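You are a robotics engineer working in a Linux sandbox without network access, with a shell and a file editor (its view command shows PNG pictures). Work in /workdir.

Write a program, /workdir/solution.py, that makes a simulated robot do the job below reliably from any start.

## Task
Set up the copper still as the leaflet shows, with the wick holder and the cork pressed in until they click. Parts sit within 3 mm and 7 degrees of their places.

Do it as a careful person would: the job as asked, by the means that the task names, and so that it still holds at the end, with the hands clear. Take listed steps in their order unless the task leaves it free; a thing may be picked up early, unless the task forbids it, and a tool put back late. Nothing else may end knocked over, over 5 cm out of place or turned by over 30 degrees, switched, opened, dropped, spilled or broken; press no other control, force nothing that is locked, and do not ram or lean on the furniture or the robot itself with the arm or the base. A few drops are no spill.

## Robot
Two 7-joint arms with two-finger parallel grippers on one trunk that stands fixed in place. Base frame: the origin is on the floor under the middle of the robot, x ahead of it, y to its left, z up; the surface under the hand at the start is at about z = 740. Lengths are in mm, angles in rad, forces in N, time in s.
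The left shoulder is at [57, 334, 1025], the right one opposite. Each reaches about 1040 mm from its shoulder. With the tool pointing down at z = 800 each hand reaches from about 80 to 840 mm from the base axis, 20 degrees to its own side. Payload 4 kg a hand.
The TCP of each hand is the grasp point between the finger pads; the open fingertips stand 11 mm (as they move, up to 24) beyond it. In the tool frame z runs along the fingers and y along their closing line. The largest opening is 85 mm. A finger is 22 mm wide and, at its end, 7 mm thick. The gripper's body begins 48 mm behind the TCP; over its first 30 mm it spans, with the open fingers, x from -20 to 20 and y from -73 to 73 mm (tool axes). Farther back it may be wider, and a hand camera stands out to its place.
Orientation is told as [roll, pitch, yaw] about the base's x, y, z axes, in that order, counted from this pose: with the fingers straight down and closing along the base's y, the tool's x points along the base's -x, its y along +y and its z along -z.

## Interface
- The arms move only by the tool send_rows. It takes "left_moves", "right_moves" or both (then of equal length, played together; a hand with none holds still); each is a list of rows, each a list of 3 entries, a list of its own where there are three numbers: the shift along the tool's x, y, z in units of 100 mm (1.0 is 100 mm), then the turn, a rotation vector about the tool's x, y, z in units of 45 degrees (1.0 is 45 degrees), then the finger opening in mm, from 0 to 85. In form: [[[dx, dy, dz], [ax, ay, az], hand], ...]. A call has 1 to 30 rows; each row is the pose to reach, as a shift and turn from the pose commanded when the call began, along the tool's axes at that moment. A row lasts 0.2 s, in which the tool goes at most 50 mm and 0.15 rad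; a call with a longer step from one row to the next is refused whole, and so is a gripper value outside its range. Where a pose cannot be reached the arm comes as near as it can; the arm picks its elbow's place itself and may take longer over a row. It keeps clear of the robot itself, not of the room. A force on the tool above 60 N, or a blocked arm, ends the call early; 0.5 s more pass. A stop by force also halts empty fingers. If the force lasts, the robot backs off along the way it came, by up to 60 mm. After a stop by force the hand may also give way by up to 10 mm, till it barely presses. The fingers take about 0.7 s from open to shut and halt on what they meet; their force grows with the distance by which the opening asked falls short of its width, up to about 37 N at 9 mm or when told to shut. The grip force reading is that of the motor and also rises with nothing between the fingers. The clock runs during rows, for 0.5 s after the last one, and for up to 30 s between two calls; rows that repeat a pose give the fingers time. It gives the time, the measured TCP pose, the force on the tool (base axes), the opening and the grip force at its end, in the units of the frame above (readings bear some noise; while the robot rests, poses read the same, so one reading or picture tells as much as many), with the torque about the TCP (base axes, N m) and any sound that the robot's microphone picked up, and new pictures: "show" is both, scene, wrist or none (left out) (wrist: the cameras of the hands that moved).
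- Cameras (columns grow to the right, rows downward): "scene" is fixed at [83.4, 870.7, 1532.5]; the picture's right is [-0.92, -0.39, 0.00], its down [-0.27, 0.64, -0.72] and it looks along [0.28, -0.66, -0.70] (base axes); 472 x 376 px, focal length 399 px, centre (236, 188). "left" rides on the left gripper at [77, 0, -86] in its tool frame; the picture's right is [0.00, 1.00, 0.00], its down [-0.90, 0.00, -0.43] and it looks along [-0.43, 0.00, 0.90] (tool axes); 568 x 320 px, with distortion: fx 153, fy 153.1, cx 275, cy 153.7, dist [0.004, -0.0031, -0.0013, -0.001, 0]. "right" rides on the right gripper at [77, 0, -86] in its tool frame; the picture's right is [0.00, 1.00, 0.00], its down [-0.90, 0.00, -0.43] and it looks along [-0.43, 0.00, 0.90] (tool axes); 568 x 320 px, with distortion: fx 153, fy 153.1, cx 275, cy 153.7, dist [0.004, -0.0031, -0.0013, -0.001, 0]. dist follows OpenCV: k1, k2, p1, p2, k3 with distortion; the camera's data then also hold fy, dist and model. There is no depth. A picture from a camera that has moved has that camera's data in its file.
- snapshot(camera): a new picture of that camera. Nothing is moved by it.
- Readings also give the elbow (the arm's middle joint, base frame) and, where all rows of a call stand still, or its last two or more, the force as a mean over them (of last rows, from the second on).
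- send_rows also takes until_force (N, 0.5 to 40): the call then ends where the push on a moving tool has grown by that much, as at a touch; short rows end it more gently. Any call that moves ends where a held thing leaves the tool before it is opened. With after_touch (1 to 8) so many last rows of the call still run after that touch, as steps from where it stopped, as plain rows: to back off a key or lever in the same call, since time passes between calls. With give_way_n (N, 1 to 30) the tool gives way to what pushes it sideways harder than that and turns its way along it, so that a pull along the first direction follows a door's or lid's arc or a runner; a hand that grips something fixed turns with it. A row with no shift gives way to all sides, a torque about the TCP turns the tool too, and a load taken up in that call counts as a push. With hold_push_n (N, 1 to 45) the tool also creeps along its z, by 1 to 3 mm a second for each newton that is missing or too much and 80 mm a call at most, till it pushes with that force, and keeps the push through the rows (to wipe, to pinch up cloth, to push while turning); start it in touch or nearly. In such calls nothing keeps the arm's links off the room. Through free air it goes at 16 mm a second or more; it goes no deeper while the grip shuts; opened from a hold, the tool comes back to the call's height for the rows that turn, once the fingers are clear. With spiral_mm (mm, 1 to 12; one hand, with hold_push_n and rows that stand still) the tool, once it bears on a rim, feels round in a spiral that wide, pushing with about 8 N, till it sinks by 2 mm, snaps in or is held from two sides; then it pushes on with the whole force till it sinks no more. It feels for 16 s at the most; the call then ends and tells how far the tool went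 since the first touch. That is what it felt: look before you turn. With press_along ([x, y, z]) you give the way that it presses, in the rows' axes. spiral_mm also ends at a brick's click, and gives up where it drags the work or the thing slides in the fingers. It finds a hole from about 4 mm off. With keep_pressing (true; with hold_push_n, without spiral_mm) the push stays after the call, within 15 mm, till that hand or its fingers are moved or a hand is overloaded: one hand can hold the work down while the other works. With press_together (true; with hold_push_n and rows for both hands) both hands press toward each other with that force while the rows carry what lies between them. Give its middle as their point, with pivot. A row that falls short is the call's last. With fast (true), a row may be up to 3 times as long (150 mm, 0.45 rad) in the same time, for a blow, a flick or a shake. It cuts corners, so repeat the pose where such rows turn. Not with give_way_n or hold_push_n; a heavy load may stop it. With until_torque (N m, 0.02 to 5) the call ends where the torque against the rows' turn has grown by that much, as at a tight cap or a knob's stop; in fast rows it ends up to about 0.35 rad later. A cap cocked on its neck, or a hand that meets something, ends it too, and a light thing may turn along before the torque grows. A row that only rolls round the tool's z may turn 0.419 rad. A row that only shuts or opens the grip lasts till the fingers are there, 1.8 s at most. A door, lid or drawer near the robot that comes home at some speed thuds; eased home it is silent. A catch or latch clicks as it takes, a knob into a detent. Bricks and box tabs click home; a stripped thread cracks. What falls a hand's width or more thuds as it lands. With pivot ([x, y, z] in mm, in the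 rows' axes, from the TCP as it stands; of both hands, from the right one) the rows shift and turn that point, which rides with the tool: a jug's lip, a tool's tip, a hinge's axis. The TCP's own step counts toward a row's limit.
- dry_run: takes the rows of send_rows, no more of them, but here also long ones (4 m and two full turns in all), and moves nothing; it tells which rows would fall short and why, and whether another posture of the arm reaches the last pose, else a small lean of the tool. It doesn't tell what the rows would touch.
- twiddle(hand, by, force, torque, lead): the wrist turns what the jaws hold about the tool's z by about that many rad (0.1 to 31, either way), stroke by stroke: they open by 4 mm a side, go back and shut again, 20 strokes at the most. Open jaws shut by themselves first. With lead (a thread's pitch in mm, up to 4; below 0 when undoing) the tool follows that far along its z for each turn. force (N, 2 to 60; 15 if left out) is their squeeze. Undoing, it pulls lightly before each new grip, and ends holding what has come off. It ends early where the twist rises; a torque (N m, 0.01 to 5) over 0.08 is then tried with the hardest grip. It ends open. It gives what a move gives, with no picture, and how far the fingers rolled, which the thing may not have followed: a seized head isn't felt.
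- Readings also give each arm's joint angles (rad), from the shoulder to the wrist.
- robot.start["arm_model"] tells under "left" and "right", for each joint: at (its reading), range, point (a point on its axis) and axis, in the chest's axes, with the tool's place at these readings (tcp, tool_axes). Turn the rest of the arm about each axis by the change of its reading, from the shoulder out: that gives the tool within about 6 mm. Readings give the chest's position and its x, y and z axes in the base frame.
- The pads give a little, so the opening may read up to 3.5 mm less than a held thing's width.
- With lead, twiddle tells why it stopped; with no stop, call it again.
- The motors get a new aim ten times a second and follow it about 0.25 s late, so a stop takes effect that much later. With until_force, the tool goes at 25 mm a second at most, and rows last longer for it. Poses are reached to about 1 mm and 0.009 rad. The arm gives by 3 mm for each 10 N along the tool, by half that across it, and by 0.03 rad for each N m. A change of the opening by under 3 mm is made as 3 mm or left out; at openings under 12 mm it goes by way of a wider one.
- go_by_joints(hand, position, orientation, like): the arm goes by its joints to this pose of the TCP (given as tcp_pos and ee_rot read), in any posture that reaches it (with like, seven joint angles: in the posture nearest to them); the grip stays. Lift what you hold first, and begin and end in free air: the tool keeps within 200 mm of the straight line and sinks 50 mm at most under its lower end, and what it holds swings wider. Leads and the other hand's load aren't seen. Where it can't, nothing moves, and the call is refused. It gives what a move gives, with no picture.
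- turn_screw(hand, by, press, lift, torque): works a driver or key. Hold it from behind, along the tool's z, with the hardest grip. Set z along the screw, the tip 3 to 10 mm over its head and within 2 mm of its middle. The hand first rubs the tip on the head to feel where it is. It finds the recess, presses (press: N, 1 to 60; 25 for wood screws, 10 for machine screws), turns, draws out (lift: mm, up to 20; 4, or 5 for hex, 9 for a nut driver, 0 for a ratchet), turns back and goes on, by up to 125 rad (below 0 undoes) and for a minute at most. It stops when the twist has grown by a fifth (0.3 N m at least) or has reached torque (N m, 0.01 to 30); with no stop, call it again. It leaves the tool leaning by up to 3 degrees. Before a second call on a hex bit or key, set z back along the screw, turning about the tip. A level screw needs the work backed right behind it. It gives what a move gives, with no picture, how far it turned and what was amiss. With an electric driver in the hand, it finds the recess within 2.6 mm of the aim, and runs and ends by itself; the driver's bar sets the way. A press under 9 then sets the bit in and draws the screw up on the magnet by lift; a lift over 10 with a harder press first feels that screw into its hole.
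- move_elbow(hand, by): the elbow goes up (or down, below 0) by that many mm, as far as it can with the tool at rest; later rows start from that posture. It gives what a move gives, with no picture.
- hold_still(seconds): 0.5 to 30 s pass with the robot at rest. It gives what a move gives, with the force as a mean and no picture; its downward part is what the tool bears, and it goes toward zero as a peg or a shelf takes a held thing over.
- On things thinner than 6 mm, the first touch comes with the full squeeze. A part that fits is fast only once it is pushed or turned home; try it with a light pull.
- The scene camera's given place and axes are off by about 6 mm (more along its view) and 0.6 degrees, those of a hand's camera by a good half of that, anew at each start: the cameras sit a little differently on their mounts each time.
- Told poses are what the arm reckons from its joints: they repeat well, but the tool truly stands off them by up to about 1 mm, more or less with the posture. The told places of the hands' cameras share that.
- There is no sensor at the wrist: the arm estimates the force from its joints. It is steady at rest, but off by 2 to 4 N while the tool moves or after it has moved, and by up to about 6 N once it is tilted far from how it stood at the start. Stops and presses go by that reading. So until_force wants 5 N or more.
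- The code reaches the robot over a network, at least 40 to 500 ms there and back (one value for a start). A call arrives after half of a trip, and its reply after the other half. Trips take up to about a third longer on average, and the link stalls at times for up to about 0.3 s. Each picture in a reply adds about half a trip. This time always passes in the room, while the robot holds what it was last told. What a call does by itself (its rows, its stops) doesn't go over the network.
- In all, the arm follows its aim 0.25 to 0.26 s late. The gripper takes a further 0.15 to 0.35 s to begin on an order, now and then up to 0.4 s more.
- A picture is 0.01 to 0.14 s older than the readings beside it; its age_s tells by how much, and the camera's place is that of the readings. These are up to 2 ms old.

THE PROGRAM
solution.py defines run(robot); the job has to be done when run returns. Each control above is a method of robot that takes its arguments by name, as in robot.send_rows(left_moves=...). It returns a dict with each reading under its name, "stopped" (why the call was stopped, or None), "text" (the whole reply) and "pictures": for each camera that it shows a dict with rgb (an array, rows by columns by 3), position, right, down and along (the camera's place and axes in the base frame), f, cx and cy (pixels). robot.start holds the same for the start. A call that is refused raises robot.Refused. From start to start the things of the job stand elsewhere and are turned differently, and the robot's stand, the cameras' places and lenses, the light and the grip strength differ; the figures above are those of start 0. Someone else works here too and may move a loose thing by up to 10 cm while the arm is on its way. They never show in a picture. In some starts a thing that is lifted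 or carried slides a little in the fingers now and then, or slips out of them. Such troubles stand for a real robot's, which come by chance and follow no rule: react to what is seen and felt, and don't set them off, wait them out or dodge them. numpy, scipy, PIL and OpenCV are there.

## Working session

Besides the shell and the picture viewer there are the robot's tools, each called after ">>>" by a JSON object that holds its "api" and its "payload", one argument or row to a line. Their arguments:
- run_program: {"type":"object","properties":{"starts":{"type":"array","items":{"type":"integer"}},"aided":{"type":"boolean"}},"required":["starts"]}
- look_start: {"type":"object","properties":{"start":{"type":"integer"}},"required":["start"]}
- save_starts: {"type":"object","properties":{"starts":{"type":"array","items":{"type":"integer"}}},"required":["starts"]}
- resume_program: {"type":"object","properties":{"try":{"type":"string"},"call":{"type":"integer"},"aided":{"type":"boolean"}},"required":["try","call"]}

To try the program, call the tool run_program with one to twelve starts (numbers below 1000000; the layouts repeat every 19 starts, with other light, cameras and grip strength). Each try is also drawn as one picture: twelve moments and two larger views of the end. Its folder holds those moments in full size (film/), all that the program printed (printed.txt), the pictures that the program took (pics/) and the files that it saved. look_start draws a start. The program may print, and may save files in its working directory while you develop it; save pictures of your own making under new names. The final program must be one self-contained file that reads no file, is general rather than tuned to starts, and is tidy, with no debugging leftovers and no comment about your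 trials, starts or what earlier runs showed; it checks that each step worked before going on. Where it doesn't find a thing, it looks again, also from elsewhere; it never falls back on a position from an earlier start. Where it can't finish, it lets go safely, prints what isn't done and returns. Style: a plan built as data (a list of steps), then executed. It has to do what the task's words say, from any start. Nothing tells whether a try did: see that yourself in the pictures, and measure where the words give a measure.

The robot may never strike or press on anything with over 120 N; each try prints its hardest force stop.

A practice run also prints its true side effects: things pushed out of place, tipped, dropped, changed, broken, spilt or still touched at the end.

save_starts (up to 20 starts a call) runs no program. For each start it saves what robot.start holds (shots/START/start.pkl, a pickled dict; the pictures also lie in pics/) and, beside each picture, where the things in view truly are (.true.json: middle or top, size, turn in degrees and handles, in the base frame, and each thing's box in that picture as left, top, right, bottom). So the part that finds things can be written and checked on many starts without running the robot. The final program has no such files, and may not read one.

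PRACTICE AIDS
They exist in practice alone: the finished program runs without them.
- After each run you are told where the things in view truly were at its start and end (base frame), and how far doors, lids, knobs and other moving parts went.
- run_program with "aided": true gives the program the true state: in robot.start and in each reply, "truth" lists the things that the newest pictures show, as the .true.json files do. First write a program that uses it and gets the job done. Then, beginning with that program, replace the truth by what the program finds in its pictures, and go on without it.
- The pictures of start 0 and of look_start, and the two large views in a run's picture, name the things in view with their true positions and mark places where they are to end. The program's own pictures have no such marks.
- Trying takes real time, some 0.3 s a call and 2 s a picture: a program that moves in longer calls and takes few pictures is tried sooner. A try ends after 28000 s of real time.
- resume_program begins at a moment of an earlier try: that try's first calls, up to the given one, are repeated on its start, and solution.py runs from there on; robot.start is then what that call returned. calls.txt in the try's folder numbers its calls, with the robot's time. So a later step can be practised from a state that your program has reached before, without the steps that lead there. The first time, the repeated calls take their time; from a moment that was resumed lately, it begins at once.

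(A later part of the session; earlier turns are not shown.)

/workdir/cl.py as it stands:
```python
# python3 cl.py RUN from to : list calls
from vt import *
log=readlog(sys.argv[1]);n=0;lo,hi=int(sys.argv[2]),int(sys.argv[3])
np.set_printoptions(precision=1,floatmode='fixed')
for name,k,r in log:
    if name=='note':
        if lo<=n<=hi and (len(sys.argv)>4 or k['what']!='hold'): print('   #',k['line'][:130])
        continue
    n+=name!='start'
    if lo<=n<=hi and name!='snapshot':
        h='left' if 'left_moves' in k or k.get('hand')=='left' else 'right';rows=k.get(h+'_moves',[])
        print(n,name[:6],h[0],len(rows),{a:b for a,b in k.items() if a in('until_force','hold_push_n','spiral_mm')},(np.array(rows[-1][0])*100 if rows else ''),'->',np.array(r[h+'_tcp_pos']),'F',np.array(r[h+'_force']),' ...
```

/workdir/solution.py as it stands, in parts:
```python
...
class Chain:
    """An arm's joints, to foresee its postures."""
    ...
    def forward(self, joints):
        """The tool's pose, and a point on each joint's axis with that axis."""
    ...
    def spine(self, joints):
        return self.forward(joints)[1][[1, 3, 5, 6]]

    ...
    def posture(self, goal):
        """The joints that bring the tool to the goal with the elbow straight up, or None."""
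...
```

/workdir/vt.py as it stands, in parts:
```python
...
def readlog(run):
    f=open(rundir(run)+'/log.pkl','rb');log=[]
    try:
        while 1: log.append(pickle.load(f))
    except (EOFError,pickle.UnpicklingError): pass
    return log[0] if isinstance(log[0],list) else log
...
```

```bash
cd /workdir && export OMP_NUM_THREADS=1 OPENBLAS_NUM_THREADS=1; cat > t121.py <<'EOF'
from vt import *
import solution as S
np.set_printoptions(precision=2,suppress=True,linewidth=200)
for run,ns in (('024_start572',(234,235,236)),('024_start585',(159,160,162,165,168,204,206,207))):
    log=readlog(run);n=0
    start=log[0][2]
    ch=S.Chain(start['arm_model']['right'],np.array(start['chest position']))
    print(ch.limits.T)
    for name,k,r in log:
        if name=='note':continue
        n+=name!='start'
        if n in ns and name!='start':
            j=np.array(r['right_joint angles']);print(run,n,j,r['right_elbow'],r['stopped']);print(ch.spine(j).round().tolist(), ch.forward(j)[0][:3,2], ch.posture(ch.forward(j)[0]))
EOF
python3 t121.py
```

```text
[[-3.05 -2.20 -3.05  0.03 -3.05 -2.04 -3.05]
 [ 3.05  2.20  3.05  2.53  3.05  2.04  3.05]]
024_start572 234 [ 1.60  0.87 -0.05  1.88  1.52  1.63 -1.26] [54.9, -7.9, 1294.9] None
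[[65.0, -330.0, 1025.0], [55.0, -8.0, 1295.0], [31.0, 111.0, 1005.0], [199.0, 110.0, 1004.0]] [ 1.00 -0.01 -0.00] [ 1.63  0.87  0.00  1.88  1.51  1.60 -1.26]
024_start572 235 [ 1.57  0.93 -0.37  1.82  1.47  1.93 -1.28] [66.0, 6.0, 1278.0] None
[[65.0, -330.0, 1025.0], [66.0, 6.0, 1278.0], [-49.0, 111.0, 1006.0], [118.0, 110.0, 1005.0]] [ 1.00 -0.01 -0.00] [ 1.81  0.88  0.00  1.83  1.34  1.67 -1.24]
024_start572 236 [ 1.52  0.83 -0.37  1.96  1.47  1.80 -1.38] [81.0, -21.2, 1309.8] None
[[65.0, -330.0, 1025.0], [82.0, -21.0, 1309.0], [-25.0, 78.0, 1031.0], [141.0, 82.0, 1016.0]] [ 1.00  0.03 -0.09] [ 1.77  0.79  0.00  1.97  1.38  1.56 -1.34]
[[-3.05 -2.20 -3.05  0.03 -3.05 -2.04 -3.05]
 [ 3.05  2.20  3.05  2.53  3.05  2.04  3.05]]
024_start585 159 [ 0.05  0.87  0.51  1.21 -0.70  1.46 -0.73] [384.0, -320.0, 1293.1] None
[[60.0, -335.0, 1025.0], [384.0, -320.0, 1293.0], [643.0, -445.0, 1164.0], [622.0, -382.0, 1010.0]] [-0.12  0.37 -0.92] [-0.20  0.84  0.00  1.20 -0.36  1.33 -0.95]
024_start585 160 [-0.18  1.15  0.44  0.72 -1.19  1.31 -1.50] [438.0, -406.0, 1195.1] None
[[59.0, -335.0, 1025.0], [437.0, -406.0, 1195.0], [711.0, -540.0, 1119.0], [777.0, -446.0, 997.0]] [ 0.39  0.56 -0.73] [-0.31  1.13  0.00  0.71 -0.79  1.17 -1.60]
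024_start585 162 [-0.22  1.18  0.40  0.64 -1.09  1.55 -1.28] [438.0, -422.0, 1185.0] stopped in row 5 (right hand): the arm was blocked; the commanded pose is now the measured one
[[59.0, -335.0, 1025.0], [438.0, -421.0, 1185.0], [716.0, -554.0, 1119.0], [745.0, -445.0, 995.0]] [ 0.17  0.65 -0.74] [-0.33  1.17  0.00  0.63 -0.74  1.45 -1.36]
024_start585 165 [-0.23  1.17  0.39  0.62 -1.03  1.67 -1.17] [438.0, -423.0, 1185.9] stopped in row 3 (right hand): the arm was blocked; the commanded pose is now the measured one
[[59.0, -335.0, 1025.0], [437.0, -423.0, 1186.0], [718.0, -552.0, 1128.0], [728.0, -441.0, 1003.0]] [ 0.06  0.66 -0.75] [-0.33  1.17  0.00  0.60 -0.70  1.58 -1.25]
024_start585 168 [0.32 0.97 0.19 1.05 0.25 1.55 0.76] [392.1, -226.1, 1261.2] None
[[62.0, -335.0, 1025.0], [392.0, -226.0, 1262.0], [673.0, -180.0, 1128.0], [622.0, -257.0, 988.0]] [-0.30 -0.46 -0.84] [0.24 0.97 0.00 1.04 0.38 1.58 0.67]
024_start585 204 [-0.26  1.18  0.20  0.62 -0.96  1.28 -1.58] [434.9, -434.1, 1186.1] None
[[59.0, -335.0, 1025.0], [435.0, -433.0, 1186.0], [723.0, -540.0, 1118.0], [785.0, -444.0, 996.0]] [ 0.37  0.57 -0.73] [-0.31  1.18  0.00  0.61 -0.77  1.23 -1.62]
024_start585 206 [ 0.51  0.74 -0.44  0.91 -0.07  2.05 -0.65] [309.9, -197.0, 1335.8] None
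[[63.0, -335.0, 1025.0], [310.0, -197.0, 1336.0], [512.0, 44.0, 1327.0], [418.0, 16.0, 1191.0]] [-0.56 -0.17 -0.81] [ 0.69  0.71  0.00  0.92 -0.26  2.08 -0.46]
024_start585 207 [ 0.48  0.76 -0.52  0.91 -0.02  2.05 -0.67] [319.1, -203.2, 1332.1] None
[[62.0, -335.0, 1025.0], [319.0, -204.0, 1332.0], [514.0, 42.0, 1325.0], [421.0, 14.0, 1190.0]] [-0.56 -0.17 -0.81] [ 0.68  0.71  0.00  0.92 -0.26  2.08 -0.45]
```

```bash
cd /workdir && cat src/70_survey.py src/80_plan.py
```

```text
# ---------------------------------------------------------------- getting to know the table

def board_in(evidence, shots):
    """Of the board's likeliest places the one where its edges fit best, as (quality, pose)."""
    found = [(0.0, None)]
    for score, place in evidence.matches(BOARD, np.eye(4), WHOLE, 4):
        place, support = fit(BOARD, place, shots, 15 * ON_TABLE + 0.1 * TURNING, spreads=(4, 3, 2, 1.5, 1))
        found.append((score + support, place))
    return max(found, key=first)


class Crew:
    """Both hands, and what is known of the room."""

    def __init__(self, robot):
        self.link = Link(robot)
        self.hands = [Hand(self.link, "left"), Hand(self.link, "right")]
        self.hands[0].other, self.hands[1].other = self.hands[::-1]
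        self.room = None
        self.fitted = []           # the parts that sit on the board
        self.unracked = set()      # those that have left their racks
        self.doubted = set()       # those that have been given up for lost before
        self.haunts = {}           # for a part, the holes that it may have fallen into
        self.chance = np.random.default_rng(0)

    def others(self, thing):
        return [other for other in self.room.things.values() if other is not thing]

    def nearest(self, point):
        return sorted(self.hands, key=lambda hand: np.linalg.norm(point[:2] - hand.chain.shoulder[:2]))

    def overview(self):
        """Finds the table, the leaflet and the board from high above."""
        shots = [hand.look() for hand in self.hands]
        for hand in self.hands:
            hand.settle_elbow(hand.home)
            shots.append(hand.look())
        for slant in (0.6, 0.9, 0.3):
            self.know_table(Evidence(shots, (0, -1000), (1400, 1100), 6, 0).table())
            middle = self.room.table.mean(0)
            for hand in self.hands:
                shots.append(hand.look_at(np.r_[middle + (120, 130 * hand.side), TABLE + 60], 450, slant, -0.4 * hand.side))
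            evidence = Evidence(shots, (0, -1000), (1400, 1100), 6, 110)
            self.know_table(evidence.table())
            evidence.rule_out(~evidence.inside(self.room.table))
            feet = evidence.matches(LEAFLET_FOOT, pose(yaw=-0.7) @ LEAFLET_REST, 1.4, 14)
            upright, leaflet = max((leaflet_in(shots, place) for _, place in feet), key=first, default=(0.0, None))
            flat, board = board_in(evidence, shots)
            note("overview", self.room.table.min(0).round(), self.room.table.max(0).round(), round(upright, 2), leaflet[:2, 3].round(), round(flat, 2), board[:2, 3].round(), round(np.degrees(yaw_of(board))))  # DEV
            if upright > 0.37 and flat > 0.55:
                self.room.add(Thing("leaflet", LEAFLET, leaflet, 8))
                self.room.add(Thing("board", BOARD, board))
                self.room.floor = TABLE + TALLEST
                return
        raise Trouble("the board or the leaflet is not to be seen")

    def know_table(self, table):
        if table is None:
            raise Trouble("the table is not to be seen")
        self.room = Room(table)
        for hand in self.hands:
            hand.room = self.room

    def move_board(self, place):
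        """The board is at this place, and with it all that sits on it."""
        board, place = self.room.things["board"], pose((*place[:2, 3], TABLE), yaw=yaw_of(place))
        for thing in (self.room.things[name] for name in self.fitted):
            thing.put(place @ inverse(board.pose) @ thing.pose)
        board.put(place)

    def find_board(self, hand):
        """Finds the board anew, from high above."""
        board = self.room.things["board"]
        shots = [hand.look_at(board.middle, 420, slant) for slant in (0.0, 0.5)]
        evidence = Evidence(shots, board.middle[:2] - 330, board.middle[:2] + 330, 6, 110)
        quality, place = board_in(evidence, shots)
        note("seek", "board", round(quality, 2), place[:2, 3] - board.pose[:2, 3]) if place is not None else 0  # DEV
        if quality < 0.55:
            raise Trouble("the board is not to be seen")
        self.move_board(place @ pose(yaw=np.pi * (place[:3, 0] @ board.pose[:3, 0] < 0)))

    def calibrate(self, hand):
        """Corrects how the hand's camera sits, by views of the board from several sides."""
        board = self.room.things["board"]
        for more in (0, 0.3, -0.3):
            bearing = np.arctan2(*(board.middle - hand.chain.shoulder)[1::-1]) + more
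            shots = [hand.look_at(board.middle, 210, slant, bearing + hand.side * yaw)
                     for yaw, slant in ((0.6, 0.7), (1.6, 0.15), (3.0, 0.0), (4.4, 0.3), (5.5, 0.55))]
            fits = []
            for flip in (0, np.pi):
                hand.mount.fix = np.eye(4)
                place, support = fit(BOARD, board.pose @ pose(yaw=flip), shots, 10 * ON_TABLE + 0.05 * TURNING,
                                     mount=hand.mount, spreads=(9, 7, 6, 5, 4, 3, 2, 1.5, 1, 1, 0.7))
                fits.append((support, place, hand.mount.fix))
            support, place, hand.mount.fix = max(fits, key=first)
            note("calibrate", [round(f[0], 2) for f in fits], place[:2, 3].round(1), hand.mount.fix[:3, 3].round(1), np.degrees(turn_vector(hand.mount.fix[:3, :3])).round(2))  # DEV
            if support > 0.5:
                self.move_board(place)
                return shots
            hand.mount.fix = np.eye(4)
            self.find_board(hand)
        raise Trouble(f"the {hand.name} camera's views of the board do not agree")

    def scan(self, hand, scatter=0.0):
        """Pictures from above of the hand's half of the table, from places that are scattered by so much."""
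        low, high = self.room.table.min(0), self.room.table.max(0)
        leaflet, shots = self.room.things["leaflet"], []
        for column, y in enumerate((low[1] + high[1]) / 2 + hand.side * np.array([95, 290, 485])):
            for x in (low[0] + np.array([90, 275, 460]))[::1 if column % 2 else -1]:
                target = np.r_[(x, y) + self.chance.uniform(-scatter, scatter, 2), TABLE + 20]
                behind, beside, _ = carry(inverse(pose(leaflet.pose[:3, 3], yaw=yaw_of(leaflet.pose))), target)
                if abs(beside) < 210 and behind > -40:
                    target[0] -= behind + 40
                shots.append(hand.look_at(target, 235))
        return shots

    def recognise(self, shots, anyhow, low=(0, -2000), high=(2000, 2000)):
        """Enters those of the missing things that these pictures show within a stretch of the table:
        in their usual rests, or else lying anyhow, which takes a close look."""
        room, known = self.room, self.room.things.values()
        quality, place = leaflet_in(shots, room.things["leaflet"].pose)
        note("leaflet", round(quality, 2), (place - room.things["leaflet"].pose)[:2, 3], round(np.degrees(turn_vector(place[:3, :3] @ room.things["leaflet"].pose[:3, :3].T)[2]), 1))  # DEV
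        if quality > 0.42:
            room.things["leaflet"].put(place)
        evidence = Evidence(shots, np.maximum(low, room.table.min(0) - (50, 0)), np.minimum(high, room.table.max(0)),
                            2.5, TALLEST, known, room.table)
        if not anyhow:
            evidence.rule_out(evidence.inside(room.things["board"].body.points))
        racks = {name: racked(name, self.unracked) for name in room.missing if name in RACKS}
        for _, whole in identify(racks, evidence, shots, known):
            rack, parts = RACKS[whole.name]
            room.add(Thing(whole.name, rack, whole.pose))
            for name in sorted(parts.keys() - self.unracked):
                room.add(Thing(name, KINDS[name].shape, whole.pose @ pose(parts[name])))
        loose = {name: KINDS[name] for name in room.missing if name in KINDS}
        if not anyhow:
            for _, thing in identify(loose, evidence, shots, known):
                room.add(thing)
            return
        guesses, tried = [], []
        for name, kind in loose.items():
            guesses += guesses_for(name, kind, evidence, shots, known, True)
            fits = [home_in(kind, place, shots, known) for place in self.haunts.get(name, ())]
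            guesses += [(quality, Thing(name, kind.shape, place)) for quality, place in fits if quality > LIKELY]
        for _, thing in sorted(guesses, key=first, reverse=True):
            settled = [other for other in tried if other.name == thing.name or other in known]
            if thing.name in room.missing and len(tried) < 3 * len(loose) and not any(overlap(thing, o) for o in settled):
                note("seek", thing.name, round(_, 2), thing.middle, np.degrees(tilt_of(thing.pose)).round())  # DEV
                tried.append(thing)
                with contextlib.suppress(Trouble):
                    self.examine(thing)

    def examine(self, thing):
        """Looks at a part from close by and from several sides to tell how it lies."""
        hand, kind = self.nearest(thing.middle)[0], KINDS[thing.name]
        bearing = np.arctan2(*(thing.middle - hand.chain.shoulder)[1::-1]) + self.chance.uniform(-0.4, 0.4)
        shots = [hand.look_at(thing.middle, 110 + thing.shape.reach, slant, bearing + hand.side * yaw)
                 for slant, yaw in ((0.65, 0.7), (0.0, 2.0), (0.65, 3.6))]
        haunts = [place for place in self.haunts.get(thing.name, ())
                  if np.linalg.norm(carry(place, thing.shape.middle) - thing.middle) < thing.shape.reach]
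        quality, place = lie_of(kind, [thing.pose, *haunts], shots, self.others(thing))
        note("examine", thing.name, round(quality, 2), carry(place, thing.shape.middle), "moved", carry(place, thing.shape.middle) - thing.middle, "tilt", np.degrees([tilt_of(thing.pose), tilt_of(place), np.arccos(min(1, place[:3, 2] @ thing.pose[:3, 2]))]).round(), show=[(thing.name, place)], shots=3, before=thing.pose)  # DEV
        if quality < LIKELY + 0.03 or overlap(Thing(thing.name, thing.shape, place), self.room.things["leaflet"]):
            self.room.lose(thing)
            raise Trouble(f"the {thing.name} is not where it seemed to be")
        thing.put(place)
        self.room.add(thing)

    def rack_of(self, name):
        """The name of the rack that a part still stands in, or else its own."""
        return next((rack for rack, (_, parts) in RACKS.items() if name in parts.keys() - self.unracked), name)

    def lose(self, thing):
        """Gives a thing up for lost; the first time, together with the rack that it stands in."""
        if thing.name in self.doubted:
            self.unracked.add(thing.name)
        self.doubted.add(thing.name)
        whole = self.room.things.get(self.rack_of(thing.name), thing)
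        for name in [name for name in self.room.things if self.rack_of(name) == whole.name]:
            del self.room.things[name]
        self.room.lose(whole)

    def take_stock(self, shots):
        """Gives up for lost what one of these pictures shows not to be in its place on the table."""
        for name in [name for name in [*RACKS, *LOOSE] if name not in [*self.fitted, *self.doubted]]:
            thing = self.room.things.get(name)
            if thing and any(gone_from(shot, thing, self.others(thing)) for shot in shots):
                self.lose(thing)

    def perched(self, name, around):
        """A part as it would stand on top of each stack that it may have fallen onto from some place."""
        board, things = self.room.things["board"], self.room.things.values()
        spots = [np.r_[spot[:2], top_at(spot, things)] for spot in carry(board.pose, [(BOILER_X, 0, 0), (COOLER_X, 0, 0)])]
        return [Thing(name, KINDS[name].shape, pose(spot, board.pose[:3, :3]))
                for spot in sorted(spots, key=lambda spot: np.linalg.norm((spot - around)[:2]))
                if name in KINDS and np.linalg.norm((spot - around)[:2]) < 130 and spot[2] < around[2] + 40]

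    def seek(self):
        """Looks for the missing things: round where they were, on top of the stacks there, then all over the table."""
        room = self.room
        lost = [(name, around, self.perched(name, around)) for name, around in room.missing.items() if around is not None]
        room.perches = [Obstacle([thing.middle], thing.shape.reach + 15) for *_, perched in lost for thing in perched]
        for name, around, perched in lost:
            if name in room.missing:
                hand, bearing = self.nearest(around)[0], self.chance.uniform(0, WHOLE)
                offsets = [(0, 0, 0), *(turn(UP * bearing) @ offset for offset in thirds(80))]
                shots = [hand.look_at(np.r_[(around + offset)[:2], TABLE + 20], 235) for offset in offsets]
                self.take_stock(shots)
                self.recognise(shots, True, around[:2] - 220, around[:2] + 220)
            for thing in perched:
                if name in room.missing:
                    note("seek", "perched", name, thing.middle)  # DEV
                    with contextlib.suppress(Trouble):
                        self.examine(thing)
        for scatter in (30, 60):
            if room.missing:
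                self.recognise([shot for hand in self.hands for shot in self.scan(hand, scatter)], True)
        note("TROUBLE", "not found", *room.missing) if room.missing else 0  # DEV
        room.missing, room.floor, room.perches = {}, TABLE + 15, []

    def survey(self):
        """Finds all that is on the table."""
        self.overview()
        shots = [shot for hand in self.hands[::-1] for shot in self.calibrate(hand) + self.scan(hand)]
        self.room.missing = dict.fromkeys([*RACKS, *LOOSE])
        self.recognise(shots, False)
        self.take_stock(shots)


# ---------------------------------------------------------------- the plan

@dataclass(frozen=True)
class Step:
    """A part, the things that take it, where its origin ends on the board, and how deep the hand brings it
    into them.  drop: how far it slides on by itself, where the fingers have no room to follow."""
    part: str
    onto: tuple
    seat: tuple
    depth: float
    clicks: bool = False
    drop: float = 0.0


ATTEMPTS = 12      # at each step

PLAN = [
    Step("lamp", ("board",), (BOILER_X, 0, 18), 3.5),
    Step("flask", ("board",), (COOLER_X, 0, 18), 3.5),
    Step("wick holder", ("lamp",), (BOILER_X, 0, 37), 8, clicks=True),
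    Step("funnel", ("flask",), (COOLER_X, 0, 56), 12),
    *[Step(leg, ("board",), tuple(socket), 12) for leg, socket in zip(LEGS, thirds(52, BOILER_X, 20))],
    Step("trivet", ("board", *LEGS), (BOILER_X, 0, 72), 12),
    Step("tripod", ("board",), (COOLER_X, 0, 18), 8),
    Step("boiler", ("trivet",), (BOILER_X, 0, 76), 8),
    Step("can", ("tripod",), (COOLER_X, 0, 102), 8),
    Step("sieve", ("boiler",), (BOILER_X, 0, 131), 14),
    Step("coil", ("can",), (COOLER_X, 0, 92), 12, drop=8),
    Step("column", ("boiler",), (BOILER_X, 0, 135), 10),
    Step("lid", ("coil",), (COOLER_X, 0, 190), 28),
    Step("basket", ("column",), (BOILER_X, 0, 153), 38),
    Step("dome", ("column",), (BOILER_X, 0, 181), 10),
    Step("pipe", ("dome", "coil"), (5, 0, 209), 10),
    Step("cork", ("pipe",), (BOILER_X, 0, 258), 9, clicks=True),
    Step("thermometer", ("cork",), (BOILER_X, 0, 258), 22)]
```

```bash
cd /workdir && for k in 570 581 584; do echo == $k; grep -v " hold \| leaning \| grip\| aside" runs/024_start$k/notes.txt | cut -c1-150 | tail -32; done
```

```text
== 570
177 inspect 0.54 moved [ 1.1 -0.1 -1.1] off [ 2.2 -0.5 -1.1] tilt 0.9
177 END recovered 379.6
177 END cycle 2 mode 2
181 sight pipe 0.59 [-1.4 -0.5  0.0] -1.2
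183 hover 0.51 [-1.8 -1.3 -0.5]
193 TROUBLE injected drop pipe from 250
193 STEP pipe
201 leaflet 0.25 [-10.0   2.4] -0.3
201 seek pipe 0.4 [203.9 377.9 750.1] 90.0
208 examine pipe 0.38 [203.9 379.3 750.1] moved [0.0 1.4 0.0] tilt [90.0 90.0  0.0]
214 examine pipe 0.35 [204.9 379.8 750.1] moved [1.0 0.5 0.0] tilt [90.0 90.0  0.0]
214 TROUBLE the pipe is not where it seemed to be
224 leaflet 0.37 [-10.0   4.8] 0.7
224 seek pipe 0.4 [203.6 378.6 750.1] 90.0
232 examine pipe 0.38 [204.2 379.1 750.1] moved [0.5 0.5 0.0] tilt [90.0 90.0  0.0]
238 examine pipe 0.34 [203.5 379.7 750.1] moved [-0.7  0.6  0.0] tilt [90.0 90.0  0.0]
238 TROUBLE the pipe is not where it seemed to be
247 leaflet 0.25 [-5.7  2.4] 1.6
247 seek pipe 0.39 [204.0 378.3 750.1] 90.0
254 examine pipe 0.37 [204.4 379.7 750.1] moved [0.4 1.4 0.0] tilt [90.0 90.0  0.0]
262 examine pipe 0.39 [204.4 378.7 750.1] moved [-0.0 -1.0  0.0] tilt [90.0 90.0  0.0]
262 TROUBLE there is no way to take the pipe
269 examine pipe 0.37 [204.8 379.3 750.1] moved [0.4 0.6 0.0] tilt [90.0 90.0  0.0]
269 TROUBLE there is no way to take the pipe
275 examine pipe 0.37 [204.0 379.1 748.3] moved [-0.8 -0.2 -1.8] tilt [90.0 89.0  1.0]
281 hover 0.54 [-1.4  0.5  0.3]
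298 held out 0.64 [ 1.3 -1.2 -0.3] [-0.8 -1.2  0.4]
309 sight pipe 0.59 [-0.5 -0.8  0.0] 0.1
309 TROUBLE the pipe lies otherwise than it seemed
310 TROUBLE the right arm was stopped: stopped in row 11 (right hand): the arm was blocked (hand on the other arm); the commanded pose is now the meas
310 END Trouble('the right arm was stopped: stopped in row 11 (right hand): the arm was blocked (hand on the other arm); the commanded pose is now the
310 END cpu 276 t 800.0
== 581
194 insert err [-0.1 -0.5] left 1.7 [0.2 0.9 0.7] [-9.0  8.0 -1.0] True
200 inspect 0.57 moved [ 0.4  0.8 -0.0] off [ 0.6  0.8 -0.0] tilt 0.5
200 END recovered 446.7
200 END cycle 1 mode 0
208 sight pipe 0.61 [-0.8  1.0  0.0] 0.3
210 hover 0.5 [-0.2 -0.6  0.0]
217 TROUBLE injected drop pipe from 77
217 STEP pipe
228 leaflet 0.4 [-2.9 -4.8] 1.6
228 seek pipe 0.53 [ 580.9 -111.2  790.0] 0.0
234 examine pipe 0.6 [ 580.3 -111.3  790.0] moved [-0.7 -0.1  0.0] tilt [0.0 0.0 0.0]
240 inspect 0.63 moved [ 0.3  0.6 -0.3] off [ 1.1  1.7 -0.3] tilt 2.1
240 END recovered 544.5
240 END cycle 2 mode 1
244 sight pipe 0.65 [-1.3  0.2  0.0] -2.0
246 hover 0.57 [-0.2 -0.4  0.0]
254 TROUBLE injected drop pipe from 160
254 STEP pipe
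265 leaflet 0.4 [-1.4  0.0] 0.0
265 seek pipe 0.46 [ 693.9 -110.6  750.1] 90.0
271 examine pipe 0.54 [ 693.1 -111.7  750.1] moved [-0.8 -1.1  0.0] tilt [90.0 90.0  0.0]
277 examine pipe 0.51 [ 693.1 -111.9  750.1] moved [ 0.0 -0.2  0.0] tilt [90.0 90.0  0.0]
279 hover 0.37 [ 1.5  0.4 -0.6]
297 held out 0.14 [12.0  1.3  9.1] [0.7 3.6 1.0]
297 TROUBLE the pipe does not show in the right hand
299 TROUBLE the left arm was stopped: stopped in row 11 (right hand): the arm was blocked (hand on the other arm); the commanded pose is now the measu
300 TROUBLE go_by_joints was refused: it found no way there; nothing moved
301 TROUBLE go_by_joints was refused: it found no way there; nothing moved
302 TROUBLE go_by_joints was refused: it found no way there; nothing moved
303 TROUBLE go_by_joints was refused: it found no way there; nothing moved
303 END Refusal('go_by_joints was refused: it found no way there; nothing moved') 
303 END cpu 183 t 707.0
== 584
205 END cycle 1 mode 0
209 sight pipe 0.62 [ 0.6 -0.8  0.0] 0.4
211 hover 0.49 [-1.1  0.6  0.0]
218 TROUBLE injected drop pipe from 77
218 STEP pipe
227 leaflet 0.21 [ 1.4 -7.1] 0.0
227 seek pipe 0.57 [ 563.8 -350.1  790.0] 0.0
235 examine pipe 0.65 [ 563.8 -350.0  790.0] moved [-0.1  0.1  0.0] tilt [0.0 0.0 0.0]
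239 inspect 0.71 moved [-0.2  0.2  0.1] off [-1.2  0.5  0.1] tilt 1.2
239 END recovered 575.4
239 END cycle 2 mode 1
243 sight pipe 0.68 [0.2 0.2 0.0] -0.2
246 hover 0.54 [ 0.2 -0.8  0.0]
254 TROUBLE injected drop pipe from 150
254 STEP pipe
262 leaflet 0.19 [ 0.0 -7.1] 1.0
262 seek pipe 0.4 [ 516.4 -350.5  769.0] 180.0
269 examine pipe 0.45 [ 514.8 -351.0  763.2] moved [-1.6 -0.5 -5.8] tilt [180.0 168.0  12.0]
276 examine pipe 0.46 [ 514.6 -351.1  763.2] moved [-0.2 -0.0  0.0] tilt [168.0 168.0   0.0]
276 TROUBLE there is no way to take the pipe
285 examine pipe 0.45 [ 514.6 -350.9  763.2] moved [-0.1  0.1  0.0] tilt [168.0 168.0   0.0]
285 TROUBLE there is no way to take the pipe
291 examine pipe 0.44 [ 514.7 -350.9  763.2] moved [0.1 0.0 0.0] tilt [168.0 168.0   0.0]
291 TROUBLE there is no way to take the pipe
298 examine pipe 0.45 [ 514.6 -351.1  763.2] moved [-0.1 -0.2  0.0] tilt [168.0 168.0   0.0]
298 TROUBLE there is no way to take the pipe
304 examine pipe 0.45 [ 514.7 -350.9  763.2] moved [0.1 0.3 0.0] tilt [168.0 168.0   0.0]
304 TROUBLE there is no way to take the pipe
313 examine pipe 0.45 [ 515.0 -350.9  763.2] moved [ 0.3 -0.1  0.0] tilt [168.0 168.0   0.0]
313 TROUBLE there is no way to take the pipe
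313 END Trouble('there is no way to take the pipe') 
313 END cpu 355 t 884.2
```

```bash
cd /workdir && export OMP_NUM_THREADS=1 OPENBLAS_NUM_THREADS=1; cat nv.py | head -40; python3 nv.py 024_start581 "held out|hold" 260 278 298; python3 cl.py 024_start581 279 299 x| cut -c1-200
```

```text
# python3 nv.py RUN regex [size] [from] [to] [raw]: sheet of the pictures that notes refer to
from vt import *
import re
def shape_of(n): return {'board':BOARD,'leaflet':LEAFLET,'leg rack':LEG_RACK,'pipe rack':PIPE_RACK}.get(n) or KINDS[n].shape
def notes(run):
    log=readlog(run);pics=[];out=[];n=0
    for name,k,r in log:
        if name=='note':
            out.append((n,k,pics[-3:]))
        else:
            n+=name!='start'
            for a,p in r.get('pictures',{}).items():
                if a!='scene': pics.append((a,p,r))
    return out,log
def mkshot(x,k):
    a,p,r=x;s=Shot(p,toolpose(r,a),r[a+'_finger_gap'],Mount(k['state']['fix'][a]));s.arm=a;return s
if __name__=='__main__':
    ims=[];a=sys.argv;size=float(a[3]) if len(a)>3 else 0;lo,hi=(int(a[4]),int(a[5])) if len(a)>5 else (0,9999)
    for run in a[1].split(','):
      N,log=notes(run)
      for n,k,pics in N:
        if lo<=n<=hi and re.search(a[2],k['line']) and 'show' in k:
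            for x in pics[-k.get('shots',1):]:
                s=mkshot(x,k);items=[(shape_of(m),p) for m,p in k['show']];sh,p=items[0]
                sz=size or np.clip(3.2*sh.reach*153/np.linalg.norm(s.eye-carry(p,sh.middle)),50,330)
                im=overlay(s,[] if len(a)>6 else items,carry(p,sh.middle),sz,300)
                cv2.putText(im,run[-2:]+' '+k['line'][:26],(2,12),0,.45,(255,255,255));ims.append(im)
    print(len(ims));sheet(ims[:24],min(6,len(ims)))
4
   # 279 hover 0.37 [ 1.5  0.4 -0.6]
280 send_r r 6 {'until_force': 9} [11.4  0.0 27.7] -> [ 655.4 -142.1  768.8] F [ 0.7 -1.6 -0.5] g 25.2 t 649.1  []
281 send_r r 1 {} [0.0 0.0 0.0] -> [ 655.5 -142.1  769.9] F [ 1.2 -1.6 -0.9] g 10.5 t 650.3  []
   # 281 grip [0.5 0.1 0.4] [-0.0  0.1 -0.6] gap 0.5 [ 1.2 -1.6 -0.9]
   # 281 gripped
282 send_r r 9 {} [ -44.1    0.0 -106.8] -> [ 655.6 -141.6  884.9] F [-0.9  0.4 -4.1] g 10.5 t 652.7  []
   # 283 hold  gap 0.5
284 move_e r 0 {}  -> [ 655.7 -142.0  885.2] F [-1.0 -0.4 -3.4] g 10.5 t 655.3  ['right hand out of reach, approached as far as the arm can: row 1']
285 send_r r 23 {} [  17.4  252.2 -131.6] -> [ 401.7  -83.2 1000.3] F [1.8 1.3 1.3] g 10.5 t 661.2  []
286 send_r r 15 {} [-56.2  31.4 -12.6] -> [ 340.4 -105.6 1004.5] F [ 2.2  0.1 -2.1] g 10.5 t 664.8  []
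287 go_by_ l 0 {}  -> [ 344.7  399.9 1070.0] F [ 0.1  2.3 -1.8] g 0.0 t 668.4  []
288 send_r l 17 {} [556.1 -27.9  -0.8] -> [ 373.1 -155.2 1070.7] F [-1.2  2.4  0.4] g 0.0 t 673.3  []
289 move_e l 0 {}  -> [ 373.0 -155.3 1070.8] F [1.3 2.3 1.1] g 0.0 t 674.4  ['left hand out of reach, approached as far as the arm can: row 1']
291 move_e l 0 {}  -> [ 373.1 -155.3 1070.9] F [ 0.4  2.1 -1.7] g 0.0 t 675.9  ['left hand out of reach, approached as far as the arm can: row 1']
292 send_r l 23 {} [-11.6  89.8  17.4] -> [ 426.6  -79.9 1062.6] F [-0.7  2.7  0.4] g 0.0 t 682.0  []
293 send_r l 23 {} [-99.1 -38.2 -14.9] -> [ 492.7   -0.9 1086.9] F [-0.3  2.6  0.8] g 0.0 t 688.0  []
294 send_r l 20 {} [-77.0 196.6  12.1] -> [ 359.5 -165.5 1070.9] F [ 0.5  1.4 -2.7] g 0.0 t 692.6  []
296 send_r l 7 {} [-55.5   6.5  45.2] -> [ 363.7 -235.6 1061.4] F [ 0.7  1.1 -1.7] g 0.0 t 696.0  []
   # 297 held out 0.14 [12.0  1.3  9.1] [0.7 3.6 1.0]
   # 297 TROUBLE the pipe does not show in the right hand
298 send_r r 10 {} [-10.7 139.5   4.5] -> [ 340.2 -105.9 1144.9] F [ 1.9  1.4 -1.0] g 10.7 t 700.5  []
299 send_r l 23 {} [412.8   7.2 -50.2] -> [ 363.2  -85.4 1066.4] F [ 1.5  2.1 -0.4] g 0.0 t 703.5 stopped in row 11 (right hand): the arm was b []
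   # 299 TROUBLE the left arm was stopped: stopped in row 11 (right hand): the arm was blocked (hand on the other arm); the commanded p
```

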